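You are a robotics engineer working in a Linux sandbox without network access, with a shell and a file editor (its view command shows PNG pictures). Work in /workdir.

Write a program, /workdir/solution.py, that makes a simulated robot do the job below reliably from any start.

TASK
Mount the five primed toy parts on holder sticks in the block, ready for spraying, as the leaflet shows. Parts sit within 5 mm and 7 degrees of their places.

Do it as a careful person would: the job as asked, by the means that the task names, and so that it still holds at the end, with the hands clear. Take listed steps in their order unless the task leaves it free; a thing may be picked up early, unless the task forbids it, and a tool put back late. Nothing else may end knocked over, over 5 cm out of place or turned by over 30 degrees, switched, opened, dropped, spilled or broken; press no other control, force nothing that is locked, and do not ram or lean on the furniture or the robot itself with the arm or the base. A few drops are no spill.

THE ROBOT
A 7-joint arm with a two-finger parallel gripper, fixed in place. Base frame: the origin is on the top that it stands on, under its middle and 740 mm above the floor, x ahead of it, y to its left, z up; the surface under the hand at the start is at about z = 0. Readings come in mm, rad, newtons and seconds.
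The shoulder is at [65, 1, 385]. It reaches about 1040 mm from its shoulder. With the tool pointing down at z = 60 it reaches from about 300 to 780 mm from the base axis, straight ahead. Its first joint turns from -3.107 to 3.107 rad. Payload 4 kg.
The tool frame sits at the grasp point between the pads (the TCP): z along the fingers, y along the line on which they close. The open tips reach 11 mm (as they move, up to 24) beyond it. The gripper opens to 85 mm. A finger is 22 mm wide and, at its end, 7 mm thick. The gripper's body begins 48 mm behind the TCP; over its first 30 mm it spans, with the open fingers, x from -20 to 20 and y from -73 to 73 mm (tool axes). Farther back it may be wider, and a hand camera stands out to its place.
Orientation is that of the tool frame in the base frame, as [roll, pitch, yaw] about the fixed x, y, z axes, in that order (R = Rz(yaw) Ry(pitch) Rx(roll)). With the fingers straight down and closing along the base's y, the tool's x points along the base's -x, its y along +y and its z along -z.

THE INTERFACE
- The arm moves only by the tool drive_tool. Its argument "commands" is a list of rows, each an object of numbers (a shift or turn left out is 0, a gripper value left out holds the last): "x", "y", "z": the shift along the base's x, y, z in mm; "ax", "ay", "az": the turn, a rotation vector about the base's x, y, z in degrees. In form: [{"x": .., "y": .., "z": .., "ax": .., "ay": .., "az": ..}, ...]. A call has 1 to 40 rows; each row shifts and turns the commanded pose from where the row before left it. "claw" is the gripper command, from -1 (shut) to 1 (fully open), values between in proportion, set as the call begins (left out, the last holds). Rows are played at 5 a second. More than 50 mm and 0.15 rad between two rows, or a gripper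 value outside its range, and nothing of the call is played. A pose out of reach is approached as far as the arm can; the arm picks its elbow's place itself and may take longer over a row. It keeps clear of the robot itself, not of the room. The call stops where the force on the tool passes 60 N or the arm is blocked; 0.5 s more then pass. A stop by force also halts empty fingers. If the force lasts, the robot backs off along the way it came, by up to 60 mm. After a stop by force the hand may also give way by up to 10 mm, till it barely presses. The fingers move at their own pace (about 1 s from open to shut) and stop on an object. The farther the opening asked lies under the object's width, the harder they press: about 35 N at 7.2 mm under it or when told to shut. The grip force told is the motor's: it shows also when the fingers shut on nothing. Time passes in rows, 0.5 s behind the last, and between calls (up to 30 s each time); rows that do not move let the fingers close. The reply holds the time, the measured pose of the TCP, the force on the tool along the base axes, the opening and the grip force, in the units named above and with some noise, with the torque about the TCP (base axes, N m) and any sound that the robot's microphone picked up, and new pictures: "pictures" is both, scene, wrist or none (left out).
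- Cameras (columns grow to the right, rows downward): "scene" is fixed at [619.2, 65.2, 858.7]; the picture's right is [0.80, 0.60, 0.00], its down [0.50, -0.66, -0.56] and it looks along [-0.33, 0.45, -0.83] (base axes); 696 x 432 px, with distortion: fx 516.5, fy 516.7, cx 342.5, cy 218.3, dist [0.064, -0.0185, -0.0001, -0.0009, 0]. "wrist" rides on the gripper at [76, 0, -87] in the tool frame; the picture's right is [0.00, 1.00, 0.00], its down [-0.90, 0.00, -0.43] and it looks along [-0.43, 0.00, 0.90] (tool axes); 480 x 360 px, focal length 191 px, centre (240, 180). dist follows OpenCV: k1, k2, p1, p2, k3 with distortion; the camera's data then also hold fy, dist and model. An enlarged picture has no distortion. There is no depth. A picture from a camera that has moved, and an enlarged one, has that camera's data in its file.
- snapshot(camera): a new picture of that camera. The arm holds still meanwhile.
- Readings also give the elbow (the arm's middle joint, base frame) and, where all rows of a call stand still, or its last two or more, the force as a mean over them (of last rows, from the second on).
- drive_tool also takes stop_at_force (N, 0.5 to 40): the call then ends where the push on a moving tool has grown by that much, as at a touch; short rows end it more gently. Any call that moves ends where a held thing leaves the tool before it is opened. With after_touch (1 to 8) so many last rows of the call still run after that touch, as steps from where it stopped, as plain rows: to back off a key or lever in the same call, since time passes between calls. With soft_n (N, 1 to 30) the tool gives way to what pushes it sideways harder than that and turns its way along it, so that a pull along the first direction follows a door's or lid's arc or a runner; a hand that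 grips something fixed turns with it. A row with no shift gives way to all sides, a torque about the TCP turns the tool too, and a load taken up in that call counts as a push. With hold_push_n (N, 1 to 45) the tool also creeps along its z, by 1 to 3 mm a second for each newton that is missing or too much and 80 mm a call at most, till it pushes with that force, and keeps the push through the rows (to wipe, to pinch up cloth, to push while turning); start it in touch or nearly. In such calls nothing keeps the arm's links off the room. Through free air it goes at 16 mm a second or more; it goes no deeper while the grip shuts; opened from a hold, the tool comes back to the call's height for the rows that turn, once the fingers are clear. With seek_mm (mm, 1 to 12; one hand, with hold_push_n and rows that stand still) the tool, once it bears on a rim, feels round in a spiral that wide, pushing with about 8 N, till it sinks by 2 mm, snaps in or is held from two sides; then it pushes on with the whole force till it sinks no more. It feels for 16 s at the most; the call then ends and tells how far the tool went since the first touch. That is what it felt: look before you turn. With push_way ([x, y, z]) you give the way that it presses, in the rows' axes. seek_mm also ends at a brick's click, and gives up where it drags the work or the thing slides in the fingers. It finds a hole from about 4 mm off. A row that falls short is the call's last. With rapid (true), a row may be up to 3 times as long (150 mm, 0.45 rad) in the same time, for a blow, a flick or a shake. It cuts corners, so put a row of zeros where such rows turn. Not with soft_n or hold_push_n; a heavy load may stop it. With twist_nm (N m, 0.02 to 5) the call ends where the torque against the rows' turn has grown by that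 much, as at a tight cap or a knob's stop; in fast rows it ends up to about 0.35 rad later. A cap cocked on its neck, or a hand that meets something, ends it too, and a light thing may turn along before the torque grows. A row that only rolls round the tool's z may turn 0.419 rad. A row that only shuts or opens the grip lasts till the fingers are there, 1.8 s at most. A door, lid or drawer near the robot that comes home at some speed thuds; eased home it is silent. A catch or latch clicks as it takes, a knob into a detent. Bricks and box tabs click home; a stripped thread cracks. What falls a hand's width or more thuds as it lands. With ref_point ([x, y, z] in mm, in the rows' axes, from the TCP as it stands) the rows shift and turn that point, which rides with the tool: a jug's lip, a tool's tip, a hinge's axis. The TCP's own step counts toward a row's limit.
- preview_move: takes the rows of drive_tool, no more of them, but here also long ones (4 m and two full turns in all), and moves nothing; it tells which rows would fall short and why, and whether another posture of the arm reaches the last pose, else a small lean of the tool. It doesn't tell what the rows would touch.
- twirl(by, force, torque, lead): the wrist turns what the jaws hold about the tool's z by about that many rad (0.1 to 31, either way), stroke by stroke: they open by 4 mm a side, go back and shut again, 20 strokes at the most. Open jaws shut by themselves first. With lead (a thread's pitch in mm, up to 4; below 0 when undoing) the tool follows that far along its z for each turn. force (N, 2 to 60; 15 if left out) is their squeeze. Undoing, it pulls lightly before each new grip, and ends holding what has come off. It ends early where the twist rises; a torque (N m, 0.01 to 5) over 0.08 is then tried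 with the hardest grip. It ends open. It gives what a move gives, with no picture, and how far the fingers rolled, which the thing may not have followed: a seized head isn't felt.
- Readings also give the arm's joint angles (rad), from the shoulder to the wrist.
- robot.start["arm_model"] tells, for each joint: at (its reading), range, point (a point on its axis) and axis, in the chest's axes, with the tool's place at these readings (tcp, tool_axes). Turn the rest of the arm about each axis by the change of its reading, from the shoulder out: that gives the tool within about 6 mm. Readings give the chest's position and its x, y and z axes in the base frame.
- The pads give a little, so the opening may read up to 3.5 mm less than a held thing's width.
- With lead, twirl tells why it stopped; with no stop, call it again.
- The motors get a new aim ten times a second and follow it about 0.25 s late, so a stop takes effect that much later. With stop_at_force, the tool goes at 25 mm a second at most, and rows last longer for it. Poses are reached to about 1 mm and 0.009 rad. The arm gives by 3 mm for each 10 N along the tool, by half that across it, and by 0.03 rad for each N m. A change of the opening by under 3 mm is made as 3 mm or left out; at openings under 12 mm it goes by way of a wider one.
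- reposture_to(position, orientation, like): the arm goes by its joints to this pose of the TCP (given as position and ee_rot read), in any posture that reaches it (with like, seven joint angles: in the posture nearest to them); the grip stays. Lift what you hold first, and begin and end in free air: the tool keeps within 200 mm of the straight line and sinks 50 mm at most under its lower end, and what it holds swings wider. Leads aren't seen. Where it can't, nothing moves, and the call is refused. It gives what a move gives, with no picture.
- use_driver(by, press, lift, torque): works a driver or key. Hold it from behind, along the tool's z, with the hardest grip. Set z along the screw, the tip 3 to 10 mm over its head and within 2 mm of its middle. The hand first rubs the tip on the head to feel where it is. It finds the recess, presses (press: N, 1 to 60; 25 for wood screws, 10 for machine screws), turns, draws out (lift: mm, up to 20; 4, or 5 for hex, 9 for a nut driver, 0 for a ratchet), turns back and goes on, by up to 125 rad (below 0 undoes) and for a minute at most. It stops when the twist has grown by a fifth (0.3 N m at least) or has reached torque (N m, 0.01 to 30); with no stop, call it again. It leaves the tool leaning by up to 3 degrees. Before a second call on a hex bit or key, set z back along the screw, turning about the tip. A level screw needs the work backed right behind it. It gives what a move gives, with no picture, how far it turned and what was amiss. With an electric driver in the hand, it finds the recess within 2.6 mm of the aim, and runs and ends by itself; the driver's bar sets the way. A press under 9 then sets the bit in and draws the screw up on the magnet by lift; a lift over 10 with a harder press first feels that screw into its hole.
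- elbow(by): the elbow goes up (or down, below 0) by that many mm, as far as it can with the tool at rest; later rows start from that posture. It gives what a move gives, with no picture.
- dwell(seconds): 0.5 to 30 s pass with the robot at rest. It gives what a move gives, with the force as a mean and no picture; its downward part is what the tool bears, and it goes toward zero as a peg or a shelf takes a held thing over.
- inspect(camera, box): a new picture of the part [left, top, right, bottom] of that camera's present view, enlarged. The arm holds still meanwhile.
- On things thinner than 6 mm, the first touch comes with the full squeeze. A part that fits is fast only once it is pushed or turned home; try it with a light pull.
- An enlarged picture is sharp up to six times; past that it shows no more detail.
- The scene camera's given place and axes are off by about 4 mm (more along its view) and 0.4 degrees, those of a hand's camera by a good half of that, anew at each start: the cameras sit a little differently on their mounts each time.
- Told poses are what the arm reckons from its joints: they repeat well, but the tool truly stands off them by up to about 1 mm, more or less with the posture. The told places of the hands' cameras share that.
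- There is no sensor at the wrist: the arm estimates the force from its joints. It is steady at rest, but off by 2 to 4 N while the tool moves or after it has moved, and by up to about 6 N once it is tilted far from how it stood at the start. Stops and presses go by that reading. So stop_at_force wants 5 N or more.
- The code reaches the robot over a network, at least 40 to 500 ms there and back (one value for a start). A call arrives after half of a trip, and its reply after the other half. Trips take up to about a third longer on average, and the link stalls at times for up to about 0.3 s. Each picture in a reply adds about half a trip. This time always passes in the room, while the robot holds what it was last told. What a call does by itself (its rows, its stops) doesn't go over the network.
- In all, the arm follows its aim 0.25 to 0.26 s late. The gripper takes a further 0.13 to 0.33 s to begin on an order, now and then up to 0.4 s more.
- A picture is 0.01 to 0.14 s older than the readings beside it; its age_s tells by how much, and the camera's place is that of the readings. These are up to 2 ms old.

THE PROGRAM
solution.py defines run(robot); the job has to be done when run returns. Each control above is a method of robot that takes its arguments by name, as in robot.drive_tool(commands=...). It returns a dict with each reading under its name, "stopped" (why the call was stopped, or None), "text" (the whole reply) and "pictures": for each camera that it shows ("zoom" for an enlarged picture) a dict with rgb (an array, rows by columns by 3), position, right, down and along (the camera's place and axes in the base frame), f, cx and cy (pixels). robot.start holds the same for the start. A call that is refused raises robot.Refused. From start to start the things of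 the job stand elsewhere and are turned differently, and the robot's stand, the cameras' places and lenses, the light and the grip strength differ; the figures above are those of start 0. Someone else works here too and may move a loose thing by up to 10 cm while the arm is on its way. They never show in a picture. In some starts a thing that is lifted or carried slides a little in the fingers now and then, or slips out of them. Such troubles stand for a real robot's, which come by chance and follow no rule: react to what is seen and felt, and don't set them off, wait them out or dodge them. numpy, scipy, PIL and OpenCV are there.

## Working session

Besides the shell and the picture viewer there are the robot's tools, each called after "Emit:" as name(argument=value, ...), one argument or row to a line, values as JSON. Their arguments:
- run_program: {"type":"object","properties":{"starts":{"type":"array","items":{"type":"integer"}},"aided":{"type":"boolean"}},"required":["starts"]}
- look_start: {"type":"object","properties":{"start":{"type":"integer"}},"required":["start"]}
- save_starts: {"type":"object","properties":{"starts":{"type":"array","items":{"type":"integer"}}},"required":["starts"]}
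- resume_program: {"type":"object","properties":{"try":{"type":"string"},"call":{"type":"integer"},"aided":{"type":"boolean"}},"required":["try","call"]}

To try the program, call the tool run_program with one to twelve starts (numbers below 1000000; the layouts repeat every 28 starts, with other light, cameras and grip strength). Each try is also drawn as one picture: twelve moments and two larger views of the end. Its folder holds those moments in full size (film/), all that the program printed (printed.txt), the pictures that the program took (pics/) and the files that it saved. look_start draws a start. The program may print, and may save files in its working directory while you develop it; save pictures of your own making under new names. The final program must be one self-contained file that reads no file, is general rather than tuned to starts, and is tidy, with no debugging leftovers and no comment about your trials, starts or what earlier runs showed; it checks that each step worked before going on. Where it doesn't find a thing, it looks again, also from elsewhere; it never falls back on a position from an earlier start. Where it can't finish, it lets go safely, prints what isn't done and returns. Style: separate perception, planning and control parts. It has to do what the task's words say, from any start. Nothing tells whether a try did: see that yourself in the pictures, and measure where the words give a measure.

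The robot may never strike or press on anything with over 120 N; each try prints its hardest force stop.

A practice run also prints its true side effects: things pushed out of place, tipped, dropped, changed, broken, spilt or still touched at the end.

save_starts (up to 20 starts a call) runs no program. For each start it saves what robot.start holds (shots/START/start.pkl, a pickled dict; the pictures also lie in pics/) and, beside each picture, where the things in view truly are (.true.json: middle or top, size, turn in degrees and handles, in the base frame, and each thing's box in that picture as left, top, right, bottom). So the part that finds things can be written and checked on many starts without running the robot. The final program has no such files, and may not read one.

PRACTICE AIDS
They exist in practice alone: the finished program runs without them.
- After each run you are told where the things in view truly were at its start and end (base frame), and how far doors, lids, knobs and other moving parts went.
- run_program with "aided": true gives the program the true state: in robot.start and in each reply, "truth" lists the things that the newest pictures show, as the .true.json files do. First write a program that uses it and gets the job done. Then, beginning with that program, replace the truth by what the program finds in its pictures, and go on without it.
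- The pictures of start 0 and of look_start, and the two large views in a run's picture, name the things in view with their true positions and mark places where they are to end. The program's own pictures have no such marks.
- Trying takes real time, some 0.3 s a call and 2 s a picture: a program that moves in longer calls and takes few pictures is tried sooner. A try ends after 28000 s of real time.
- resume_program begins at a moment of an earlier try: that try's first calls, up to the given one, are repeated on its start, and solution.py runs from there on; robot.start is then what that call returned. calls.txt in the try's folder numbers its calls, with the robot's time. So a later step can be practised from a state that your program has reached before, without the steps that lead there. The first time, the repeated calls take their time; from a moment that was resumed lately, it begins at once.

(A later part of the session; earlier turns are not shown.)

```bash
cd /workdir; sed -n 1,420p src/2_perception.py
```

```text
# ======================================================================================================================
# Perception
# ======================================================================================================================

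@dataclass(eq=False)
class Camera:
    name: str
    pose: np.ndarray = field(default_factory=lambda: np.eye(4))  # its true pose in the frame of the told one


class Lens:
    """A camera's projection at one moment, and the solids that may hide things from it."""

    def __init__(self, picture, camera, blinds=()):
        self.camera, self.blinds, self.range_map = camera, list(blinds), None
        self.told = pose_of(picture["position"], np.array([picture[k] for k in ("right", "down", "along")]).T)
        self.focal = np.array([picture["f"], picture.get("fy", picture["f"])])
        self.centre = np.array([picture["cx"], picture["cy"]]) - 0.5
        self.bend = picture.get("dist", (0, 0))[:2]
        self.size = np.array(picture["rgb"].shape[1::-1])

    @property
    def pose(self):
        return self.told @ self.camera.pose

    @property
    def eye(self):
        return place_of(self.pose)

    def project(self, points):
        local = (points - self.eye) @ self.pose[:3, :3]
        flat = np.clip(local[..., :2] / np.maximum(local[..., 2:], 1), -2, 2)
        square = np.minimum(dot(flat, flat), 1)[..., None]
        return flat * (1 + square * (self.bend[0] + square * self.bend[1])) * self.focal + self.centre

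    def pixel_size(self, points):
        return np.maximum((points - self.eye) @ axis_of(self.pose), 1) / self.focal[0]

    def frames(self, pixels, margin=2):
        x, y = np.moveaxis(pixels, -1, 0)
        return (x > margin) & (y > margin) & (x < self.size[0] - 1 - margin) & (y < self.size[1] - 1 - margin)

    def add_blinds(self, boxes):
        self.blinds, self.range_map = self.blinds + boxes, None

    def free_range(self, rays):
        return np.min([np.full(rays.shape[:-1], 1e4)] + [blind.entry(self.eye, rays) for blind in self.blinds], 0)

    def sees(self, points, balls=()):
        """Whether points are in the picture, and hidden neither by the blinds nor by the balls."""
        pixels, distance = self.project(points), np.sqrt(dot(points - self.eye, points - self.eye))
        if distance.size > 2000:
            if self.range_map is None:
                flat = (np.moveaxis(np.mgrid[2:self.size[0]:4, 2:self.size[1]:4], 0, -1) - self.centre) / self.focal
                self.range_map = self.free_range(unit(np.insert(flat, 2, 1, -1) @ self.pose[:3, :3].T))
            cells = np.clip(pixels.astype(int) // 4, 0, np.subtract(self.range_map.shape, 1))
            return self.frames(pixels) & (self.range_map[cells[..., 0], cells[..., 1]] > distance - 5)
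        rays = (points - self.eye) / distance[..., None]
        seen = self.frames(pixels) & (self.free_range(rays) > distance - 1)
        if len(balls):
            offsets = balls[:, :3] - self.eye
            along = rays @ offsets.T
            inside = balls[:, 3] ** 2 - dot(offsets, offsets) + along ** 2
            seen &= ~((inside > 0) & (along > 0) & (along - np.sqrt(abs(inside)) < distance[..., None])).any(-1)
        return seen


class View(Lens):
    """A picture, as brightness and two hues whose steps don't depend on the exposure."""
    OPPONENTS = np.array([[0.2, 0.3, 0.1], [1.5, -1.5, 0], [0.5, 0.5, -1]], np.float32).T

    def __init__(self, picture, camera, blinds=()):
        super().__init__(picture, camera, blinds)
        self.colour = np.log(picture["rgb"].astype(np.float32) + 25) @ self.OPPONENTS
        self.smooth = cv2.GaussianBlur(self.colour, (0, 0), 0.8)
        self.edge_maps = {}

    @staticmethod
    def sample(image, pixels):
        flat = pixels.reshape(-1, 2).astype(np.float32)
        rows = np.resize(flat, (len(flat) // 1024 + 1, 1024, 2))
        values = cv2.remap(image, rows, None, cv2.INTER_LINEAR, borderMode=cv2.BORDER_REPLICATE)
        return values.reshape(-1, image.shape[2])[:len(flat)].reshape(pixels.shape[:-1] + image.shape[2:])

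    def colour_at(self, points):
        return self.sample(self.smooth, self.project(points))

    def edge_map(self, blur):
        """The edges' directions as doubled angles, spread by about that many pixels; faint edges count less."""
        step = int(np.clip(np.round(2 * np.log2(blur)), 0, 8))
        if step not in self.edge_maps:
            blur = 2 ** (step / 2)
            smooth = cv2.GaussianBlur(self.colour, (0, 0), 0.7 + 0.2 * blur)
            gx, gy = (cv2.Sobel(smooth, -1, *order, scale=1 / 8) for order in ((1, 0), (0, 1)))
            tensor = np.dstack([dot(gx, gx) - dot(gy, gy), 2 * dot(gx, gy), dot(gx, gx) + dot(gy, gy)])
            tensor = cv2.GaussianBlur(tensor, (0, 0), blur)
            self.edge_maps[step] = tensor[..., :2] / (tensor[..., 2:] + 4e-4 / blur)
        return self.edge_maps[step]

    def agreement(self, points, tangents, slack):
        """From -1 to 1: whether the picture has an edge of that direction within some mm of each point."""
        pixels = self.project(points)
        x, y = np.moveaxis(unit(np.cross(points - self.eye, tangents) @ self.pose[:3, :2]), -1, 0)
        edges = self.sample(self.edge_map(slack / np.median(self.pixel_size(points.reshape(-1, 3)[::17]))), pixels)
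        return edges[..., 0] * (x * x - y * y) + edges[..., 1] * 2 * x * y

    def across(self, points, tangents):
        return unit(np.cross(points - self.eye, tangents))

    def edge_offsets(self, points, tangents, reach):
        """How far across its tangent the likeliest edge lies from each point, and how clear that edge is (0 to 1)."""
        pixel, normals = self.pixel_size(points)[:, None], self.across(points, tangents)
        reach = np.maximum(reach, 2.0 * pixel)
        steps = np.linspace(-1, 1, 2 * int(min(np.median(reach / pixel), 30) * 1.5) + 5) * (reach + pixel)
        lines = points[:, None] + normals[:, None] * steps[..., None]
        colours = np.mean([self.colour_at(lines + (tangents * pixel * side)[:, None]) for side in (-1.2, 0, 1.2)], 0)
        pitch = steps[:, 1:2] - steps[:, :1]
        slope = np.linalg.norm(np.gradient(colours, axis=1), axis=-1) * pixel / pitch
        before, here, after = slope[:, :-2], slope[:, 1:-1], slope[:, 2:]
        peaks = np.where((here >= before) & (here > after), here, 0)
        best = np.arange(len(points)), (np.sqrt(peaks) * np.exp(-(steps[:, 1:-1] / reach) ** 2)).argmax(1)
        between = 0.5 * (after - before)[best] / np.maximum((2 * here - before - after)[best], 1e-9)
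        return steps[:, 1:-1][best] + np.clip(between, -1, 1) * pitch[:, 0], peaks[best] ** 2 / (peaks[best] ** 2 + 6e-4)


def circle(radius, centre, count):
    """Points and tangents of a level circle."""
    angle = np.arange(count) * 2 * np.pi / count
    spokes = np.c_[np.cos(angle), np.sin(angle), 0 * angle]
    return spokes * radius + centre, np.cross(UP, spokes)


@lru_cache(maxsize=None)
def lathe_surface(kind):
    """A net of points and normals over a turned thing. Sharp corners get a fan of normals."""
    corners = np.vstack([[0, 0], kind.profile, [0, kind.length]])
    sides = np.diff(corners, axis=0)
    slopes = np.arctan2(-sides[:, 0], sides[:, 1])
    bends = np.r_[0, np.diff(slopes), 0]
    rounded = np.where(abs(bends) < np.radians(25), bends / 2, 0)
    rows = []
    for i, side in enumerate(sides):
        begin, end = slopes[i] - rounded[i], slopes[i] + rounded[i + 1]
        rows += [[*corners[i] + side * t, begin + (end - begin) * t]
                 for t in np.linspace(0, 1, int(np.linalg.norm(side) / 3) + 2)]
    radius, height, slope = np.array(rows).T[:, :, None, None]
    spokes = circle(1, 0, 24)[0]
    return radius * spokes + height * UP, np.cos(slope) * spokes + np.sin(slope) * UP


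def lathe_outline(kind, eye):
    """Points and tangents of a turned thing's silhouette and marks, seen from a place in its frame."""
    points, normals = lathe_surface(kind)
    net = np.concatenate([points, normals, dot(normals, eye - points)[..., None]], -1)
    found = []
    for a, b in ((net[:-1], net[1:]), (net, np.roll(net, 1, 1))):
        turning = a[..., 6] * b[..., 6] < 0
        a, b = a[turning], b[turning]
        found.append(a + (b - a) * a[:, 6:] / (a[:, 6:] - b[:, 6:]))
    found = np.vstack(found)
    edges = [(found[:, :3], unit(np.cross(found[:, 3:6], found[:, :3] - eye)))]
    edges += [circle(r, h * UP, 12) for r, h, way in kind.marks if way * unit(eye - h * UP)[2] > 0.25]
    points, tangents = map(np.vstack, zip(*edges))
    towards = points[:, None] + unit(eye - points)[:, None] * np.geomspace(1, kind.length, 24)[:, None]
    hidden = np.hypot(towards[..., 0], towards[..., 1]) < kind.radius_at(towards[..., 2]) - 0.4
    points, tangents = points[~hidden.any(1)], tangents[~hidden.any(1)]
    spaced = np.unique(np.round(unit(points - eye) * np.linalg.norm(eye) / 1.5), axis=0, return_index=True)[1]
    return points[spaced], tangents[spaced]


def slab_outline(kind, eye):
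    """Points and tangents of a slab's edges and holes, seen from a place in its frame."""
    solid = kind.solid
    ends, eye = np.array([solid.low, solid.high]), carried(inverse(solid.frame), [eye])[0]
    facing = np.array([eye < ends[0], eye > ends[1]])
    edges = [circle(HOLE_RADIUS, hole, 10) for hole in kind.holes]
    for (along, a, b), i, j in product(((0, 1, 2), (1, 0, 2), (2, 0, 1)), (0, 1), (0, 1)):
        if (b == 2 and j == 1) if kind.top_only else (facing[i, a] or facing[j, b]):
            count = int((ends[1, along] - ends[0, along]) ** 0.7 / 3) + 1
            points = np.zeros((count, 3))
            points[:, along] = np.linspace(*ends[:, along], 2 * count + 1)[1::2]
            points[:, a], points[:, b] = ends[i, a], ends[j, b]
            edges.append((points, np.tile(np.eye(3)[along], (count, 1))))
    points, tangents = map(np.vstack, zip(*edges))
    return carried(solid.frame, points), tangents @ solid.frame[:3, :3].T


def outline(kind, pose, lens):
    """Points and tangents of the edges that a thing in that pose shows to a camera."""
    trace = lathe_outline if isinstance(kind, Lathe) else slab_outline
    points, tangents = trace(kind, carried(inverse(pose), [lens.eye])[0])
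    return carried(pose, points), tangents @ pose[:3, :3].T


def seen_outline(thing, lens, others=()):
    """The part of a thing's outline that isn't hidden, also by other things, and its share of the whole."""
    points, tangents = outline(thing.kind, thing.pose, lens)
    seen = lens.sees(points, balls_of(t for t in others if t is not thing))
    return points[seen], tangents[seen], seen.mean()


def match_of(thing, views, others=(), slack=0.6):
    """How well the pictures bear out a thing's outline (up to 1), and how many whole views of it they add up to."""
    total = shown = 0.0
    for view in views:
        points, tangents, share = seen_outline(thing, view, others)
        if share:
            offset, _ = view.edge_offsets(points, tangents, 2 * slack)
            nearness = np.exp(-(offset / np.hypot(slack, 0.7 * view.pixel_size(points))) ** 2)
            total, shown = total + share * (view.agreement(points, tangents, slack) * nearness).mean(), shown + share
    return total / max(shown, 0.2), shown


def sweep(kind, poses, shifts, views, slack, keep=1):
    """The best matches among all the poses, each shifted in all the ways."""
    total, shown = np.zeros((2, len(poses), len(shifts)))
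    for view, (i, pose) in product(views, enumerate(poses)):
        framed = np.flatnonzero(view.frames(view.project(Thing(kind, pose).middle + shifts), margin=-150))
        if len(framed):
            points, tangents = outline(kind, pose, view)
            points = points + shifts[framed, None]
            seen = view.sees(points)
            total[i, framed] += (view.agreement(points, tangents, slack) * seen).mean(1)
            shown[i, framed] += seen.mean(1)
    scores = total / (shown + 0.5)
    best = np.unravel_index(np.argsort(-scores, axis=None)[:keep], scores.shape)
    return [Thing(kind, shifted(poses[i], shifts[j]), scores[i, j]) for i, j in zip(*best)]


def grid(reach, pitch, heights=(0,)):
    """Level shifts within a square."""
    x, y = (np.arange(-(r // pitch), r // pitch + 1) * pitch for r in np.broadcast_to(reach, 2))
    return np.array(list(product(x, y, heights)), float)


@dataclass
class Play:
    """How far a fit may plausibly shift (mm) and turn (degrees) a thing or a camera, along and about given axes."""
    shift: tuple
    rotation: tuple
    axes: np.ndarray = field(default_factory=lambda: np.eye(3))

    @property
    def basis(self):
        return np.kron(np.eye(2), self.axes) * np.r_[self.shift, np.radians(self.rotation)]


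ON_THE_LEVEL = Play((15, 15, 0), (0, 0, 10))
FIXED = Play((0, 0, 0), (0, 0, 0))
SCENE_CAMERA_PLAY = Play((4, 4, 6), (0.4, 0.4, 0.4))
HAND_CAMERA_PLAY = Play((2.5, 2.5, 3.5), (0.3, 0.3, 0.3))


def fit(plays, views, reaches, others=()):
    """Moves things and cameras, each within its play, till the things' outlines lie on the pictures' edges."""
    bodies = list(plays)
    things = [b for b in bodies if isinstance(b, Thing)]
    spent = np.zeros(6 * len(bodies))
    for reach in reaches:
        slopes, offsets, weights = [], [], []
        for view, thing in product(views, things):
            points, tangents, share = seen_outline(thing, view, others)
            if not share:
                continue
            normals = view.across(points, tangents)
            offset, clarity = view.edge_offsets(points, tangents, reach)
            slope = np.zeros((len(points), len(bodies), 6))
            slope[:, bodies.index(thing)] = np.c_[normals, np.cross(points - thing.middle, normals)] @ plays[thing].basis
            if view.camera in plays:
                twist = np.c_[normals, np.cross(points - view.eye, normals)] @ np.kron(np.eye(2), view.pose[:3, :3])
                slope[:, bodies.index(view.camera)] = -twist @ plays[view.camera].basis
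            noise = np.hypot(0.25 + 0.25 * reach, 0.5 * view.pixel_size(points))
            slopes.append(slope.reshape(len(points), -1) / noise[:, None])
            offsets.append(offset / noise)
            weights.append(clarity * min(1, 30 / len(points)))
        if not slopes:
            break
        slopes, offsets, weights = map(np.concatenate, (slopes, offsets, weights))
        step = np.zeros_like(spent)
        for width in (4, 2, 1.2, 0.8):
            weighted = slopes.T * (weights / (1 + ((offsets - slopes @ step) / width) ** 2) ** 2)
            step = np.linalg.solve(weighted @ slopes + np.eye(len(step)), weighted @ offsets - spent)
        spent += step
        for body, move in zip(bodies, step.reshape(-1, 6)):
            shift, rotation = np.split(plays[body].basis @ move, 2)
            if isinstance(body, Camera):
                body.pose = body.pose @ pose_of(shift, turn(rotation))
            else:
                body.pose = pose_of(body.middle + shift, turn(rotation)) @ shifted(body.pose, -body.middle)
    for thing in things:
        thing.match, thing.shown = match_of(thing, views, others)


def best_fit(guesses, views, reaches, play=ON_THE_LEVEL, others=()):
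    for guess in guesses:
        fit({guess: play}, views, reaches, others)
    return max(guesses, key=lambda thing: thing.match)


def all_round(pitch, span=360):
    return yawed(np.radians(np.arange(0, span, pitch)))


def spaced(things, gap):
    """The best matches that keep a gap between them."""
    kept = []
    for thing in sorted(things, key=lambda t: -t.match):
        if all(np.linalg.norm(thing.middle - other.middle) > gap for other in kept):
            kept.append(thing)
    return kept


def free_play(thing, shift, degrees):
    """The play of a turned thing that may shift and tilt in any way."""
    return Play((shift,) * 3, (degrees, degrees, 0), thing.pose[:3, :3])


def mark_match(kind, poses, views):
    """How clearly the circles on a turned thing's end faces show, summed over the views, for each of the poses."""
    total = np.zeros(len(poses))
    for view, (radius, height, way) in product(views, kind.marks):
        points, tangents = circle(radius, height * UP, 16)
        points, tangents = carried(poses, points), tangents @ np.swapaxes(poses[:, :3, :3], 1, 2)
        facing = way * dot(unit(view.eye - points.mean(1)), axis_of(poses)) > 0.25
        total += facing * (view.agreement(points, tangents, 0.5) * view.sees(points)).mean(1)
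    return total


def evidence_for(thing, views, others=()):
    """What speaks for a turned thing's pose. Its marks are faint, so they count apart from its silhouette."""
    match, shown = match_of(Thing(thing.kind.unmarked, thing.pose), views, others)
    return shown * (match - 0.2) + 0.4 * mark_match(thing.kind, thing.pose[None], views)[0]


def turned_about(pose, pivot, vectors):
    return pose_of(pivot, turn(vectors)) @ shifted(pose, -pivot)


def best_of_each_tilt(guesses):
    return sorted({axis_of(g.pose).tobytes(): g for g in reversed(guesses)}.values(), key=lambda g: -g.match)


def retilted(part, views, others=()):
    """A part with its tilt searched anew. It is nearly a ball, so a fit alone may come to rest at a wrong tilt."""
    kind, centre, nudges = part.kind, part.middle + axis_of(part.pose), np.vstack([np.zeros(3), np.eye(3), -np.eye(3)])
    coarse, fine = (turned_about(part.pose, centre, np.radians(grid(30, pitch)) @ part.pose[:3, :3].T) for pitch in (5, 1))
    poses = [guess.pose for guess in best_of_each_tilt(sweep(kind.unmarked, coarse, nudges, views, 0.8, keep=60))[:3]]
    poses += [fine[mark_match(kind, fine, [view]).argmax()] for view in views]
    guesses = [Thing(kind, pose) for pose in poses]
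    for guess in guesses:
        fit({guess: free_play(guess, 2, 5)}, views, (2, 1.5, 1, 0.7), others)
    return max([part] + guesses, key=lambda guess: evidence_for(guess, views, others) + 0.1 * (guess is part))


def find_board(views):
    guesses = sweep(BOARD, pose_of(UP * BOARD_TOP, all_round(4, 180)), grid(900, 25), views, 12, keep=6)
    return best_fit(guesses, views, (25, 15, 8, 4, 2), Play((15, 15, 3), (0.3, 0.3, 10)))


def tints(spots, views, board):
    """How the colour at each spot differs from the board's, in each view; not a number where it is hidden."""
    wood, steps = carried(board.pose, grid((320, 130), 20)), []
    for view in views:
        seen = view.sees(wood)
        step = view.colour_at(spots) - np.median(view.colour_at(wood[seen] if seen.any() else wood), 0)
        steps.append(np.where(view.sees(spots)[..., None] & (seen.sum() > 20), step, np.nan))
    return np.array(steps)


def find_block(views, board, former=None):
    """The block is redder than the board. It is taken to have turned by less than a right angle since it was seen."""
    places = carried(board.pose, grid((380, 200), 8, [BLOCK_TOP - BOARD_TOP]))
    redness = tints(places[:, None] + grid(24, 12), views, board)[..., 1]
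    red_share = (redness > 0.09).sum((0, 2)) / (np.isfinite(redness).sum((0, 2)) + 5)
    turns = all_round(6)
    if former:
        turns = turns[turns[:, :, 0] @ former.pose[:3, 0] > 0]
    guesses = spaced(sweep(BLOCK, pose_of(rotation=turns), places[np.argsort(-red_share)[:400]], views, 4, keep=30), 15)[:3]
    if not former:
        guesses += [Thing(BLOCK, guess.pose @ pose_of(rotation=yawed(np.pi))) for guess in guesses]
    return best_fit(guesses, views, (12, 8, 4, 2, 1))


def find_leaflet(views, board):
    """The leaflet is a sheet that faces the first view, paler than the board and not darker."""
    def merits(things):
        face = carried(LEAFLET.solid.frame, grid((200, 140), 40) + [0, 148, 0])
        steps = tints(carried(np.array([t.pose for t in things]), face), views, board)
        paper = ((steps[..., 0] > -0.08) & (steps[..., 2] < -0.2)).sum((0, 2))
        return paper / (np.isfinite(steps[..., 0]).sum((0, 2)) + 10) + [t.match for t in things]

    turns = all_round(4)
    turns = turns[turns[:, :, 1] @ unit((board.middle - views[0].eye) * [1, 1, 0]) > 0.1]
    guesses = sweep(LEAFLET, pose_of(board.middle * [1, 1, 0], turns), grid(510, 15), views, 8, keep=200)
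    guesses = [guesses[i] for i in np.argsort(-merits(guesses))[:10]]
    best_fit(guesses, views, (15, 10, 6, 4, 2), Play((15, 15, 3), (1, 1, 10)))
    return guesses[merits(guesses).argmax()]


def round_spots(views, world):
    """Places on the board and the table round it that hold a pale ball of a part's size."""
    spots = []
    for tile in carried(world.board.pose, grid((480, 160), 160)):
        places = tile + grid(80, 5) @ world.board.pose[:3, :3].T
        places[:, 2] = world.floor_at(places) - 3
        spots += sweep(BALL, [pose_of(tile)], places - tile, views, 2.5, keep=40)
    others = list(world.mounted.values())
    spots = [s for s in spaced(spots, 30)[:12] if s.match > 0.25 and world.block.solid.distance(s.middle) > 10]
    for spot in spots:
        fit({spot: Play((5, 5, 5), (0, 0, 0))}, views, (5, 3), others)
    return [s.middle for s in spots if whiteness(s.middle, views, world.board) is not None]


def whiteness(middle, views, board):
    """Above zero for the bodies' warm white, below it for the heads' grey, None for other colours."""
    steps = tints(middle + grid(6, 6) + UP * 5, views, board).reshape(-1, 3)
    steps = steps[steps[:, 2] < -0.18]
    if len(steps) < 5:
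        return None
    brightness, _, yellow = np.median(steps, 0)
```

```bash
cd /workdir; sed -n 420,549p src/2_perception.py; cat src/4_control.py
```

```text
    brightness, _, yellow = np.median(steps, 0)
    return float(np.clip(brightness - 0.06 + 3 * (yellow + 0.365), -0.1, 0.1))


def socket_darkness(part, views):
    """From -1 to 1: whether a part's socket, where it faces a camera, looks darker than the foot round it."""
    spots, votes = carried(part.pose, np.vstack([[0, 0, 0], circle(10.5, 0, 6)[0]])), []
    for view in views:
        if dot(unit(spots[0] - view.eye), axis_of(part.pose)) > 0.3 and view.sees(spots).all():
            brightness = view.colour_at(spots)[:, 0]
            votes.append(np.clip((np.median(brightness[1:]) - brightness[0]) / 0.1 - 1, -1, 1))
    return np.mean(votes) if votes else 0.0


def identify_part(middle, views, world, kinds=PARTS, white=0.0, others=()):
    """The kind and the pose that best explain a ball at a place: upright unless the pictures say otherwise."""
    tilts = np.concatenate([all_round(20) @ pitched(np.radians(tilt)) for tilt in (35, 70, 100, 125)])
    options = []
    for kind in kinds:
        colour = white if kind is BODY else -white
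        upright = sweep(kind, [pose_of(middle * [1, 1, 0] + UP * world.floor_at(middle))], grid(6, 2), views, 1.5)[0]
        fit({upright: Play((5, 5, 0.7), (0, 0, 0))}, views, (4, 2, 1), others)
        options.append((upright.match + colour + 0.06, upright))
        if upright.match < 0.7:
            poses = pose_of(middle - tilts[:, :, 2] * (kind.waist + 1), tilts)
            guesses = best_of_each_tilt(sweep(kind, poses, grid(2.5, 2.5, (-2.5, 0, 2.5)), views, 1.5, keep=40))
            for guess in sorted(guesses, key=lambda g: -g.match - 0.1 * socket_darkness(g, views))[:3]:
                fit({guess: free_play(guess, 5, 20)}, views, (5, 3, 2, 1), others)
                if degrees_between(axis_of(guess.pose), UP) > 12:
                    options.append((guess.match + colour + 0.1 * socket_darkness(guess, views), guess))
    part = max(options, key=lambda option: option[0])[1]
    return retilted(part, views, others) if degrees_between(axis_of(part.pose), UP) > 12 else part


def cork_spots(views, world):
    """Places on the board and the table round it that are redder than the board, as a cork is."""
    spots = carried(world.board.pose, grid((560, 240), 3))
    spots[:, 2] = world.floor_at(spots) + 11
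    spots = spots[world.block.solid.distance(spots) > 5]
    redness = np.clip(tints(spots, views, world.board)[..., 1], 0, 0.3)
    redness = np.nansum(redness, 0) / (np.isfinite(redness).sum(0) + 0.3)
    spots, redness, found = spots[redness > 0.08], redness[redness > 0.08], []
    while len(spots) and len(found) < 10:
        best = max(KDTree(spots).query_ball_point(spots, 8), key=lambda near: redness[near].sum())
        if redness[best].sum() < 1.2:
            break
        found.append(np.average(spots[best], 0, redness[best]))
        far = np.linalg.norm(spots - found[-1], axis=1) > 18
        spots, redness = spots[far], redness[far]
    return found


def on_axis(thing, heights):
    return carried(thing.pose, np.outer(heights, UP))


def rod_contrast(stick, heights, views):
    """The colour of a stick's rod at some heights, less the colour beside it."""
    points, steps = on_axis(stick, heights), [np.zeros(3)]
    for view in views:
        aside = 8 * view.across(points, axis_of(stick.pose))
        step = view.colour_at(points) - (view.colour_at(points + aside) + view.colour_at(points - aside)) / 2
        steps += list(step[view.sees(points)])
    return np.median(steps, 0)


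def is_stick_coloured(stick, views, board):
    """Whether a stick's cork is redder than the board, and its rod isn't."""
    cork, rod = (tints(on_axis(stick, stick.kind.length - depths), views, board)[..., 1]
                 for depths in (np.arange(4, 15, 2), np.arange(34, 64, 3)))
    return 2 * (cork > 0.1).sum() > (cork <= 0.1).sum() and (rod < 0.07).sum() > (rod >= 0.07).sum()


def identify_stick(cork, views, others=()):
    """The kind and the pose that best explain a lying stick with its cork at a place."""
    def lying(kind, rotations):
        return pose_of(cork - rotations[:, :, 2] * (kind.length - 11), rotations)

    rough = sweep(SHORT, lying(SHORT, all_round(5) @ pitched(np.pi / 2)), grid(3, 3), views, 2.5)[0]
    turns = np.concatenate([yawed(np.radians([-3, 0, 3])) @ rough.pose[:3, :3] @ pitched(dip) for dip in (0, -0.06)])
    long, short = (sweep(kind, lying(kind, turns), grid(4, 2, (-2, 0, 2)), views, 1.2)[0] for kind in (LONG, SHORT))
    play, reaches, surplus = free_play(short, 4, 3), (3, 2, 1.5, 1), LONG.length - SHORT.length
    fit({short: play}, views, reaches, others)
    long = best_fit([long, Thing(LONG, short.pose @ pose_of(-UP * surplus))], views, reaches, play, others)
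    end, rest = (rod_contrast(long, np.arange(4, 32, 3) + begin, views) for begin in (0, surplus + 16))
    goes_on = np.clip(end @ rest / (rest @ rest + 1e-6), 0, 1)
    return long if goes_on - 0.5 + 2 * (long.match / max(short.match, 0.1) - 0.88) > 0 else short


def follow(thing, views, others=()):
    """A thing found again within a few mm of where it was."""
    guesses = [Thing(thing.kind, thing.pose), sweep(thing.kind, [thing.pose], grid(6, 2), views, 1.2)[0]]
    best_fit(guesses, views, (3, 2, 1, 0.7), free_play(thing, 2, 1.5), [t for t in others if t is not thing])
    return max(guesses, key=lambda guess: guess.evidence)


def held_play(tool, scale=1.0):
    """A held thing slides between the pads and turns about the closing line, and hardly otherwise."""
    return Play((2 * scale, 0.8, 2 * scale), (1, 2 * scale, 1), tool[:3, :3])


def find_held(thing, tool, views):
    """A held thing found again. It counts as having slid or turned only if that explains the pictures much better."""
    kind, axis, closing = thing.kind, axis_of(thing.pose), tool[:3, 1]
    plane = np.array([axis, unit(np.cross(closing, axis)), closing])
    pivot = place_of(thing.pose) + axis * dot(place_of(tool) + axis_of(tool) * 10 - place_of(thing.pose), axis)
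    best = best_fit([Thing(kind, thing.pose)], views, (3, 2, 1, 0.7), held_play(tool))
    to_beat = evidence_for(best, views) + 0.06
    for angles, across in (([0], 0 if kind in STICKS else 6), (np.arange(-48, 49, 6), 9)):
        poses = turned_about(thing.pose, pivot, np.outer(np.radians(angles), closing))
        for guess in sweep(kind, poses, grid((66 if kind in STICKS else 12, across), 3) @ plane, views, 1.5, keep=3):
            fit({guess: held_play(tool, 2)}, views, (4, 2, 1, 0.7))
            evidence = evidence_for(guess, views)
            if evidence > to_beat and is_borne_out(guess, views, 0.25):
                best, to_beat = guess, evidence
        if is_borne_out(best, views, 0.4):
            break
    return retilted(best, views) if kind in PARTS else best


def is_borne_out(thing, views, least, others=()):
    """Whether some view shows a fair part of a thing, and every such view matches it."""
    matches = [match for match, shown in (match_of(thing, [view], others) for view in views) if shown >= 0.1]
    return bool(matches) and min(matches) > least


def has_gone(thing, views, others):
    """Whether a camera looks at a thing's place and none sees it there."""
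    looks = [match_of(thing, [view], others, slack=1.5) for view in views]
    return any(shown > 0.75 for _, shown in looks) and not any(match > 0.25 for match, _ in looks)
# ======================================================================================================================
# Control
# ======================================================================================================================

class Trouble(Exception):
    """A step didn't work out."""


class Arm:
    """Moves the arm and the fingers, and keeps their latest readings."""

    def __init__(self, robot):
        self.robot = robot
        self.kinematics = Kinematics(robot.start)
        self.read(robot.start)

    def read(self, reply):
        self.pose = pose_of(reply["position"], Rotation.from_euler("xyz", reply["ee_rot"]).as_matrix())
        self.angles = np.array(reply["joint angles"])
        self.opening, self.stopped = reply["opening"], reply["stopped"]

    def glide(self, target, pace=20.0, **options):
        """Goes straight to a pose nearby, by `pace` mm a row. Returns whether nothing stopped it."""
        shift, rotation = pose_error(self.pose, target)
        count = int(min(max(np.linalg.norm(shift) / pace, np.linalg.norm(rotation) / 0.08) + 1, 38))
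        row = dict(zip(("x", "y", "z", "ax", "ay", "az"), map(float, np.r_[shift, np.degrees(rotation)] / count)))
        self.read(self.robot.drive_tool(commands=[row] * count + [{"x": 0.0}], **options))
        return not self.stopped

    def settle(self, target):
        """Goes to a pose nearby and corrects what is left. Returns whether it got there."""
        for _ in range(3):
            if not self.glide(target):
                return False
            shift, rotation = map(np.linalg.norm, pose_error(self.pose, target))
            if shift < 0.4 and rotation < 0.006:
                break
        return shift < 1.5 and rotation < 0.025

    def swing(self, angles, splits=2):
        """Moves the joints straight to the angles: in halves if that is refused, and by rows where a short piece is.
        Returns whether it got there."""
        pose = self.kinematics.forward(angles)[0]
        try:
            self.read(self.robot.reposture_to(position=place_of(pose).tolist(), like=angles.tolist(),
                                              orientation=Rotation.from_matrix(pose[:3, :3]).as_euler("xyz").tolist()))
        except self.robot.Refused:
            if not splits:
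                return self.glide(pose) and abs(self.angles - angles).max() < 0.6
            return self.swing((self.angles + angles) / 2, splits - 1) and self.swing(angles, splits - 1)
        return not self.stopped

    def open_to(self, width):
        self.read(self.robot.drive_tool(commands=[{"x": 0.0}], claw=float(np.clip(width / 42.5 - 1, -1, 1))))

    def solids(self):
        """The hand and the arm as boxes."""
        fingers, rest = hand_boxes(self.opening)
        boxes = [b.grown(1.5).moved(self.pose) for b in fingers + rest + [HAND_CAMERA_BOX]]
        joints = [self.kinematics.shoulder, *self.kinematics.links(self.angles)[1:]]
        for a, b in zip(joints, joints[1:]):
            frame = pose_of(a, aligning(UP, unit(b - a)))
            boxes.append(box((-55, 55), (-55, 55), (-45, np.linalg.norm(b - a) + 45), frame))
        return boxes + [ARM_BASE]


class Eyes:
    """Takes pictures with the two cameras."""

    def __init__(self, robot, arm):
        self.robot, self.arm = robot, arm
        self.scene, self.wrist = Camera("scene"), Camera("wrist")
        self.wrist_mount = inverse(arm.pose) @ self.lens(self.wrist, as_at_start=True).told

    def lens(self, camera, as_at_start=False):
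        lens = Lens(self.robot.start["pictures"][camera.name], camera, self.arm.solids())
        if camera is self.wrist and not as_at_start:
            lens.told = self.arm.pose @ self.wrist_mount
        return lens

    def look(self, camera, points=None, margin=15.0):
        """A new picture, enlarged to show the points and some mm round them."""
        lens = self.lens(camera)
        if points is not None:
            pixels, rim = lens.project(points), margin / lens.pixel_size(points)[:, None]
            low, high = np.clip([(pixels - rim).min(0), (pixels + rim).max(0)], 0, lens.size)
            size = lens.size * max(((high - low) / lens.size).max(), 1 / 6)
            if size[0] < 0.93 * lens.size[0]:
                corner = np.clip((low + high - size) / 2, 0, lens.size - size)
                reply = self.robot.inspect(camera=camera.name, box=np.round([*corner, *corner + size]).astype(int).tolist())
                return View(reply["pictures"]["zoom"], camera, lens.blinds)
        return View(self.robot.snapshot(camera=camera.name)["pictures"][camera.name], camera, lens.blinds)
```

```bash
cd /workdir; cat src/3_planning.py
```

```text
# ======================================================================================================================
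# Planning
# ======================================================================================================================

class Kinematics:
    """The arm's joints: exact from angles to poses, and close to exact from poses to angles."""
    UPPER_ARM, FOREARM, HAND = 420.8, 314.3, 309.5
    SWIVELS = np.radians([0, -20, 20, -40, 40, -60, 60])

    def __init__(self, start):
        model, chest = start["arm_model"], np.array(start["chest position"])
        self.at, self.axes = np.array(model["at"]), unit(np.array(model["axis"]))
        self.points = np.array(model["point"]) + chest
        self.tool = pose_of(np.array(model["tcp"]) + chest, np.array(model["tool_axes"]).T)
        self.low, self.high = np.array(model["range"]).T
        self.shoulder = np.append(self.points[0, :2], self.points[1, 2])

    def forward(self, angles):
        """The tool's pose, and a point and the axis of each joint."""
        so_far, points, axes = np.eye(4), [], []
        for i, (point, axis) in enumerate(zip(self.points, self.axes)):
            rotation = turn(np.multiply.outer(angles[..., i] - self.at[i], axis))
            so_far = so_far @ pose_of(point - rotation @ point, rotation)
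            points.append(carried(so_far, [point])[..., 0, :])
            axes.append(so_far[..., :3, :3] @ axis)
        return so_far @ self.tool, np.stack(points, -2), np.stack(axes, -2)

    def links(self, angles):
        """The tool's pose, the elbow and the wrist."""
        tool, points, _ = self.forward(angles)
        return tool, points[..., 3, :], place_of(tool) - self.HAND * axis_of(tool)

    def postures(self, poses):
        """For each pose, the angles (n, k, 7) of k postures, what each costs, their elbows and the wrist."""
        wrist = place_of(poses) - self.HAND * axis_of(poses)
        way = unit(wrist - self.shoulder)[:, None]
        span = np.linalg.norm(wrist - self.shoulder, axis=-1)[:, None]
        a, b = self.UPPER_ARM, self.FOREARM
        bend = np.arccos(np.clip((span ** 2 - a * a - b * b) / (2 * a * b), -1, 1))
        lean = np.arccos(np.clip((span ** 2 + a * a - b * b) / (2 * a * span), -1, 1))[..., None]
        above = unit(UP - way * way[..., 2:])
        out = above * np.cos(self.SWIVELS)[:, None] + np.cross(way, above) * np.sin(self.SWIVELS)[:, None]
        upper = way * np.cos(lean) + out * np.sin(lean)
        elbow = self.shoulder + a * upper
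        side = np.where(dot(upper[..., :2], way[..., :2]) < 0, -1, 1)
        q1, q2 = np.arctan2(side * upper[..., 1], side * upper[..., 0]), side * np.arccos(upper[..., 2])
        frame = yawed(q1) @ pitched(q2)
        fore = np.einsum("nkji,nkj->nki", frame, wrist[:, None] - elbow)
        q3, q4 = -np.arctan2(fore[..., 1], fore[..., 0]), bend + 0 * q1
        rest = np.swapaxes(frame @ yawed(-q3) @ pitched(q4), -1, -2) @ poses[:, None, :3, :3] @ yawed(np.pi)
        angles = np.concatenate([np.stack([
            q1, q2, q3, q4, -np.arctan2(s * rest[..., 1, 2], s * rest[..., 0, 2]),
            s * np.arccos(np.clip(rest[..., 2, 2], -1, 1)), -np.arctan2(s * rest[..., 2, 1], -s * rest[..., 2, 0]),
        ], -1) for s in (1, -1)], 1)
        room = np.minimum(angles - self.low, self.high - angles) * [1, 1, 1, 2, 1, 1, 1]
        room[..., 3] = np.minimum(room[..., 3], (angles[..., 3] - 0.2) * 0.7)
        cost = (np.tile(self.SWIVELS, 2) ** 2 + 8 * (np.maximum(0.45 - room, 0) ** 2).sum(-1)
                + 6 * np.maximum(0.3 - abs(angles[..., 5]), 0) ** 2)
        return angles, np.where(room.min(-1) > 0.08, cost, np.inf), np.tile(elbow, (1, 2, 1)), wrist

    def solve(self, angles, target, whole_pose=True):
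        """Angles near the given ones that bring the tool to the target, or only its TCP there, by the big joints."""
        angles = angles.copy()
        rows, joints = (6, list(range(7))) if whole_pose else (3, [0, 1, 2, 3])
        for _ in range(8):
            tool, points, axes = self.forward(angles)
            shift, rotation = pose_error(tool, target)
            jacobian = np.vstack([np.cross(axes, place_of(tool) - points).T / 300, axes.T])[:rows, joints]
            damping = (1e-3 if whole_pose else 3e-2) * np.eye(rows)
            step = jacobian.T @ np.linalg.solve(jacobian @ jacobian.T + damping, np.r_[shift / 300, rotation][:rows])
            angles[joints] += step / max(1, abs(step).max() / 0.3)
            angles = np.clip(angles, self.low + 0.03, self.high - 0.03)
        return angles


@lru_cache(maxsize=None)
def hand_model(opening, closing_to):
    """The hand's boxes with a margin on all but the fingers, and points on the fingers and on the rest."""
    fingers, rest = hand_boxes(opening, closing_to)
    rest = [b.grown(3) for b in rest + [HAND_CAMERA_BOX]]
    return (fingers + rest, np.vstack([b.rim_points(12) for b in fingers]), np.vstack([b.rim_points(30) for b in rest]))


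def nearest(boxes, points):
    return np.min([b.distance(points) for b in boxes], 0)


class Space:
    """The things in the arm's way, and how far a pose keeps from them."""

    def __init__(self, world, without=(), ground=TABLE):
        self.floors = [ground, world.board.solid] + ([world.block.solid] if world.block else [])
        self.tall = STAND + [world.leaflet.solid.grown(4) if world.leaflet else UNDER_LEAFLET_HEIGHT]
        self.over_board = OVER_BOARD.moved(world.board.pose)
        self.balls = balls_of(thing for thing in world.things if thing not in without)
        if world.rack_known:
            saddles = carried(world.board.pose, SADDLES)
            self.balls = np.vstack([self.balls, np.c_[saddles, np.full(len(saddles), SADDLE_RADIUS)]])
            self.tall.append(WALL.moved(world.board.pose))

    def hand_room(self, poses, opening, closing_to=None):
        """The room under the finger tips, and the least room anywhere else round the hand."""
        boxes, finger_points, other_points = hand_model(round(opening), closing_to and round(closing_to))
        fingers, others = carried(poses, finger_points), carried(poses, other_points)
        room = np.minimum(nearest(self.tall + [ARM_BASE], fingers).min(-1),
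                          nearest(self.floors + self.tall + [ARM_BASE], others).min(-1))
        if len(self.balls):
            room = np.minimum(room, (nearest(boxes, carried(inverse(poses), self.balls[:, :3])) - self.balls[:, 3]).min(-1))
        return nearest(self.floors, fingers).min(-1), room

    def arm_room(self, shoulder, elbow, wrist):
        along = np.linspace(0, 1, 8)[:, None]
        elbow, wrist = elbow[..., None, :], wrist[..., None, :]
        points = np.concatenate([shoulder + (elbow - shoulder) * along[2:], elbow + (wrist - elbow) * along], -2)
        return nearest(self.floors + self.tall, points).min(-1) - 62

    def thing_room(self, kind, poses):
        """The room round a thing of that kind: from the floors, and from all else."""
        centres, radii = carried(poses, np.outer(kind.balls[:, 0], UP)), kind.balls[:, 1]
        room = (nearest(self.tall + [ARM_BASE], centres) - radii).min(-1)
        if len(self.balls):
            gaps = np.linalg.norm(centres[..., None, :] - self.balls[:, :3], axis=-1) - self.balls[:, 3]
            room = np.minimum(room, (gaps.min(-1) - radii).min(-1))
        return (nearest(self.floors, centres) - radii).min(-1), room


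@dataclass
class Stance:
    """A tool pose, with the pose from which it is approached and the arm's angles there."""
    cost: float
    pose: np.ndarray
    hover: np.ndarray
    angles: np.ndarray


@dataclass
class Grasp:
    stance: Stance
    thing: Thing

    @property
    def held(self):
        """The thing in the tool's frame."""
        return Thing(self.thing.kind, inverse(self.stance.pose) @ self.thing.pose)


def open_width(kind):
    """The opening with which a thing is approached and left."""
    return 26.0 if kind in STICKS else kind.width + 13


class Planner:
    HOVER = 55.0
    SPINS = all_round(10)

    def __init__(self, kinematics, scene_eye):
        self.kinematics, self.scene_eye = kinematics, scene_eye
        self.shunned = []  # tool poses that led to trouble

    def stances(self, space, poses, hovers, opening, near, extra=0.0, closing_to=None, keep=1):
        """The best few of the tool poses that the arm can take up, coming from their hovers."""
        _, cost, elbow, wrist = self.kinematics.postures(poses)
        angles, hover_cost, hover_elbow, hover_wrist = self.kinematics.postures(hovers)
        cost = cost + hover_cost + 0.12 * abs(angles - near).sum(-1) + np.reshape(extra, (-1, 1))
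        for pose in self.shunned:
            cost += 2 * np.exp(-(((poses - pose)[:, :3] / [0.4, 0.4, 0.4, 40]) ** 2).sum((1, 2)))[:, None]
        order = np.argsort(cost.min(1))[:np.isfinite(cost.min(1)).sum()]
        found = []
        for batch in np.split(order, range(48, len(order), 48)):
            if not len(batch) or (len(found) >= keep and found[keep - 1].cost <= cost[batch[0]].min()):
                break
            tips, room = space.hand_room(poses[batch], opening, closing_to)
            arm = np.minimum(space.arm_room(self.kinematics.shoulder, elbow[batch], wrist[batch, None]),
                             space.arm_room(self.kinematics.shoulder, hover_elbow[batch], hover_wrist[batch, None]))
            total = cost[batch] + np.where(arm > 5, np.maximum(1 - arm / 40, 0), np.inf)
            total += np.where((tips > 1) & (room > 1), 3 * np.maximum(1 - room / 12, 0) ** 2, np.inf)[:, None]
            for i, options in zip(batch, total):
                if np.isfinite(options.min()) and min(space.hand_room(hovers[i], opening)) > 6:
                    found.append(Stance(options.min(), poses[i], hovers[i], angles[i, options.argmin()]))
            found.sort(key=lambda s: s.cost)
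        return found[:keep]

    def viewpoint(self, space, target, distance, headings, slant, near):
        """A stance from which the hand camera looks down at a target, about as far off, turned and slanted as asked."""
        heading, off, slants, reach = np.array(list(product(
            headings, np.radians([0, -15, 15, -35, 35, -70, 70]), range(-45, 46, 15), distance * np.array([1, 1.3])))).T
        rotation = yawed(heading + off) @ turn(np.outer(np.pi + np.radians(slants), [1, 0, 0]))
        poses = pose_of(target - reach[:, None] * rotation[..., 2], rotation) @ inverse(SIGHT_PAST_FINGERS)
        extra = abs(abs(slants) - slant) / 30 + 2 * abs(off) + 2 * (reach / distance - 1)
        return next(iter(self.stances(space, poses, poses, 85, near, extra)), None)

    def grasps(self, world, thing, near, keep=150):
        """Ways to take hold of a thing where it is, best first."""
        kind, axis = thing.kind, axis_of(thing.pose)
        is_stick = kind in STICKS
        first = np.arctan2(axis[1], axis[0]) + np.pi / 2
        heading, slope, tilt = np.array(list(product(
            first + np.radians(np.arange(0, 360, 15)), np.radians([0, -8, 8, -16, 16, -24, 24] if is_stick else [0]),
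            np.radians(np.arange(-70, 71, 5 if is_stick else 10))))).T
        closing = np.c_[np.cos(heading) * np.cos(slope), np.sin(heading) * np.cos(slope), np.sin(slope)]
        skew = abs(90 - degrees_between(closing, axis))
        if is_stick:
            closing = unit(closing - np.outer(closing @ axis, axis))
        down = unit(closing * closing[:, 2:] - UP)
        z = down * np.cos(tilt)[:, None] + np.cross(closing, down) * np.sin(tilt)[:, None]
        rotation = np.stack([np.cross(closing, z), closing, z], -1)
        tip_unseen = rotation[..., 0] @ axis > 0
        extra = 3 * abs(slope) + (1.0 * tip_unseen if is_stick else skew / 15 + 0.5 * tilt ** 2)
        extra += is_stick * np.maximum(degrees_between(z, -axis) - 75, 0) / 10
        usable = skew < (7.6 if is_stick else 62)
        rotation, extra = rotation[usable], extra[usable]
        poses, costs = [], []
        for height in self.grip_heights(kind):
            at = pose_of(place_of(thing.pose) + axis * height, rotation)
            depth = self.grip_depth(world, kind, at)
            poses.append(shifted(at, -axis_of(at) * depth[:, None]))
            costs.append(extra + self.shallow_cost(kind, depth, rotation, axis) + abs(height - kind.waist) / 60)
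        poses, costs = np.concatenate(poses), np.concatenate(costs)
        straight_up, drawn_back = shifted(poses, UP * self.HOVER), shifted(poses, -axis_of(poses) * self.HOVER)
        found = self.stances(Space(world, [thing]), np.concatenate([poses, poses]), np.concatenate([straight_up, drawn_back]),
                             open_width(kind), near, np.r_[costs, costs + 1], kind.width, keep)
        return [Grasp(stance, thing) for stance in found]

    @staticmethod
    def grip_heights(kind):
        return kind.waist + np.array([-24, -12, -6, -3, 0, 3, 7]) if kind in STICKS else [kind.waist]

    @staticmethod
    def grip_depth(world, kind, at):
        """How far beyond the TCP the gripped spot lies when the fingers reach as deep as the floor lets them."""
        fingers, _ = hand_boxes(open_width(kind), kind.width)
        corners = carried(at, np.vstack([b.rim_points(100) for b in fingers]))
        too_low = world.floor_at(corners) + (2.0 if kind in STICKS else 3.5) - corners[..., 2]
        return np.maximum(too_low.max(-1) / -axis_of(at)[:, 2], 8.0)

    @staticmethod
    def shallow_cost(kind, depth, rotation, axis):
        """The cost of holding a thing near the rim of the pads."""
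        inside = finger_reach(kind.width) - depth
        if kind in PARTS:
            return np.where(inside > 3, np.maximum(10 - inside, 0) / 5, np.inf)
        across = abs(rotation[..., 2] @ axis)
        corner = inside * np.sqrt(1 - across ** 2) + 11 * across
        return np.where(corner > 4.5, np.maximum(11 - corner, 0) / 2.5, np.inf)

    def placing(self, space, held, poses, near, extra):
        """The best stance that puts the held thing in one of the poses, in the scene camera's sight if it can."""
        tools = poses @ inverse(held.pose)
        eyes = carried(inverse(tools), [self.scene_eye])[:, 0]
        hidden = np.min([b.entry(eyes, unit(place_of(held.pose) - eyes)) for b in hand_model(40, None)[0]], 0) < np.inf
        extra = extra + (1.5 if held.kind in STICKS else 0.6) * hidden + 0.7 * np.radians(degrees_between(axis_of(tools), -UP)) ** 4 / 2
        hovers = shifted(tools, UP * self.HOVER)
        return next(iter(self.stances(space, tools, hovers, open_width(held.kind), near, extra, held.kind.width)), None)

    def mounting(self, space, world, held, hole, near):
        """The best stance that mounts the held thing; a stick may be let go a little above the hole's bottom."""
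        gaps = np.array([0, 3, 6, 9] if held.kind in STICKS else [0])
        poses = pose_of(world.seat(held.kind, hole) + np.outer(gaps, UP)[:, None], self.SPINS).reshape(-1, 4, 4)
        return self.placing(space, held, poses, near, np.repeat(gaps, len(self.SPINS)) / 8)

    def free_spots(self, space, world):
        """A few places on the board, and their costs, that have room round them and are easy to reach."""
        spots = carried(world.board.pose, grid((290, 100), 20)) + UP * 20
        room = nearest(space.floors[2:] + space.tall + [ARM_BASE], spots)
        room = np.minimum(room, (np.linalg.norm(spots[:, None] - space.balls[:, :3], axis=-1) - space.balls[:, 3]).min(1))
        costs = (np.maximum(90 - room, 0) / 25) ** 2 + ((np.linalg.norm(spots[:, :2], axis=1) - 540) / 150) ** 2
        chosen = []
        for i in np.argsort(costs):
            if len(chosen) < 4 and room[i] > 35 and all(np.linalg.norm(spots[i] - spots[j]) > 70 for j in chosen):
                chosen.append(i)
        return zip(spots[chosen], costs[chosen])

    def setting_down(self, space, world, held, rotations, near):
        """The best stance that puts the held thing on the board in one of the rotations, its top towards the robot."""
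        kind, axes, poses, costs = held.kind, rotations[:, :, 2], [], []
        for spot, cost in self.free_spots(space, world):
            feet = (spot - axes * kind.length / 2) * [1, 1, 0] + np.outer(BOARD_TOP + kind.depth_under(axes), UP)
            poses += [pose_of(feet + UP * gap, rotations) for gap in (0.5, 3.5, 6.5)]
            blocked = np.where(space.thing_room(kind, poses[-1])[1] > 8, 0, np.inf)
            blocked[world.block.solid.distance(feet) < 15] = np.inf
            costs += [cost + blocked + gap + 1.5 * (1 + axes[:, :2] @ unit(spot[:2])) for gap in (0, 1, 3)]
        return self.placing(space, held, np.concatenate(poses), near, np.concatenate(costs)) if poses else None

    def standing(self, _):
        return self.SPINS

    @staticmethod
    def lying(held):
        """Rotations in which a held thing lies, with the fingers about level on both sides of it."""
        rolls = np.radians([0, -25, 25, 180, 155, 205]) - np.arctan2(held.pose[1, 0], held.pose[1, 1])
        return (all_round(20)[:, None] @ pitched(held.kind.lying_tilt) @ yawed(rolls)).reshape(-1, 3, 3)

    def hanging(self, held):
        """Rotations that a held thing has with the fingers pointing down."""
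        return self.SPINS @ pitched(np.pi) @ held.pose[:3, :3]

    def destinations(self, world, kind, without=(), may_mount=True):
        """Where a held thing may go, each with its extra cost and the planning of a stance for it."""
        space = Space(world, without)
        for rank, hole in enumerate(world.free_holes(kind) if may_mount else []):
            yield 3.0 * rank, hole, lambda held, near, hole=hole: self.mounting(space, world, held, hole, near)
        for extra, way in [(4.5, self.standing)] * (kind in PARTS) + [(12.0, self.lying), (24.0, self.hanging)]:
            yield extra, None, lambda held, near, way=way: self.setting_down(space, world, held, way(held), near)

    def delivery(self, world, held, near, may_mount):
        """The hole (None for the board) and the stance that a held thing is best brought to."""
        best = (np.inf, None, None)
        for extra, hole, plan in self.destinations(world, held.kind, may_mount=may_mount):
            stance = plan(held, near) if extra < best[0] else None
            if stance and extra + stance.cost < best[0]:
                best = (extra + stance.cost, hole, stance)
        return best[1:]

    def choose_grasp(self, world, kind, near):
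        """The grasp on any loose thing of a kind that costs least together with what follows it."""
        choices = [(thing, self.grasps(world, thing, near)) for thing in world.loose if thing.kind is kind]
        trials = [(extra + grasps[0].stance.cost, extra, plan, grasps) for thing, grasps in choices if grasps
                  for extra, _, plan in self.destinations(world, kind, [thing])]
        best = (np.inf, None)
        for _, extra, plan, grasps in sorted(trials, key=lambda trial: trial[0]):
            known = {}
            for grasp in grasps:
                if extra + grasp.stance.cost + 1 >= best[0]:
                    break
                key = tuple(np.round(np.r_[axis_of(grasp.held.pose) * 30, place_of(grasp.held.pose) / 2]))
                if key not in known:
                    known[key] = plan(grasp.held, grasp.stance.angles)
                if known[key]:
                    best = min(best, (extra + grasp.stance.cost + known[key].cost, grasp), key=lambda b: b[0])
        return best[1]

    def room_along(self, space, angles, opening, held):
        """The tool's places at a series of joint angles, and the least room round arm, hand and held thing there."""
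        tools, elbows, wrists = self.kinematics.links(angles)
        rooms = [*space.hand_room(tools, opening), space.arm_room(self.kinematics.shoulder, elbows, wrists)]
        if held:
            rooms += space.thing_room(held.kind, tools @ held.pose)
        return place_of(tools), np.min(rooms, 0)

    def raised(self, angles, height):
        """Angles near the given ones that keep the whole hand above a height."""
        for _ in range(2):
            tool, _, wrist = self.kinematics.links(angles)
            lowest = min(tool[2, 3], wrist[2] - 40, (tool @ HAND_CAMERA)[2, 3] - 10)
            if lowest < height - 5:
                angles = self.kinematics.solve(angles, shifted(tool, UP * (height - lowest)), whole_pose=False)
        return angles

    def waypoints(self, space, start, goal, loaded):
        """The two ends of a way, and angles that it may lead through: over the ends, and at heights between them."""
        stops, forward = [start, goal], self.kinematics.forward
        for angles, rise in product((start, goal), (35, 90, 180)):
            stops.append(self.kinematics.solve(angles, shifted(forward(angles)[0], UP * rise)))
        between = list(np.linspace(start, goal, int(abs(goal - start).max() / 0.6) + 3))
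        if loaded:
            drawn_in = [pose_of(space.over_board.nearest_point(place_of(forward(angles)[0]))) for angles in between]
            between += [self.kinematics.solve(*pair, whole_pose=False) for pair in zip(between, drawn_in)]
        for angles in between:
            for height in (0, 140, 190, 240, 300, 360, 430, 520):
                angles = self.raised(angles, height)
                if abs(np.array(stops) - angles).max(1).min() > 0.04:
                    stops.append(angles)
        return np.array(stops)

    def route(self, space, start, goal, opening, held=None):
        """A free way from one set of joint angles to another, as the stops between straight joint moves."""
        stops = self.waypoints(space, start, goal, bool(held))
        routes = (self.shortest_route(space, stops, opening, held, margin) for margin in (22, 12, 5))
        return next(filter(None, routes), None)

    def shortest_route(self, space, stops, opening, held, margin):
        """Keeps a margin from all things, or less near an end that has less, and a load over the board if it can."""
        places, rooms = self.room_along(space, stops, opening, held)

        def needed_room(at):
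            from_ends = np.linalg.norm(at[:, None] - places[:2], axis=-1)
            return np.minimum((rooms[:2] - 1.5 + from_ends * margin / 180).min(1), margin)

        @lru_cache(maxsize=None)
        def is_clear(i, j):
            steps = np.linspace(stops[i], stops[j], int(turns[i, j] / 0.025) + 3)
            at, room = self.room_along(space, steps, opening, held)
            chord = at[-1] - at[0]
            along = np.clip((at - at[0]) @ chord / (chord @ chord + 1e-6), 0, 1)
            return ((room > needed_room(at)).all() and at[:, 2].min() > at[[0, -1], 2].min() - 35
                    and np.linalg.norm(at - at[0] - np.outer(along, chord), axis=1).max() < 150)

        turns, free = abs(stops[:, None] - stops).max(-1), rooms > needed_room(places)
        costs = 0.3 + turns + np.linalg.norm(places[:, None] - places, axis=-1) / 300
        if held:
            halfway = place_of(self.kinematics.forward((stops[:, None] + stops) / 2)[0])
            astray = np.maximum(space.over_board.distance(halfway), 0)
            costs *= 1 + np.minimum(2 * astray + astray.diagonal() + astray.diagonal()[:, None], 400) / 200
        costs[(turns > 1.6) | ~np.outer(free, free)] = np.inf
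        while True:
            distances, towards_goal = dijkstra(costs, indices=1, return_predecessors=True)
            if np.isinf(distances[0]):
                return None
            path = [0]
            while path[-1] != 1:
                path.append(towards_goal[path[-1]])
            blocked = next((leg for leg in zip(path, path[1:]) if not is_clear(*sorted(leg))), None)
            if not blocked:
                return list(stops[path[1:]])
            costs[blocked] = costs[blocked[::-1]] = np.inf

    def way_out(self, space, pose, angles, opening):
        """Where to draw the open hand straight back to from among things."""
        options = []
        for way, length in product((UP, unit(UP - axis_of(pose)), -axis_of(pose)), (30, 60, 90)):
            path = shifted(pose, np.outer(np.linspace(0, length, length // 5 + 1), way))
            reached = self.kinematics.forward(self.kinematics.solve(angles, path[-1]))[0]
            rooms = np.minimum(*space.hand_room(path, opening))
            merit = 5 * min(rooms[1:].min() - min(rooms[0], 3), 0) + min(rooms[-1], 20) - length / 30
            options.append((merit - np.linalg.norm(pose_error(reached, path[-1])[0]), path[-1]))
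        return max(options, key=lambda option: option[0])[1]
```

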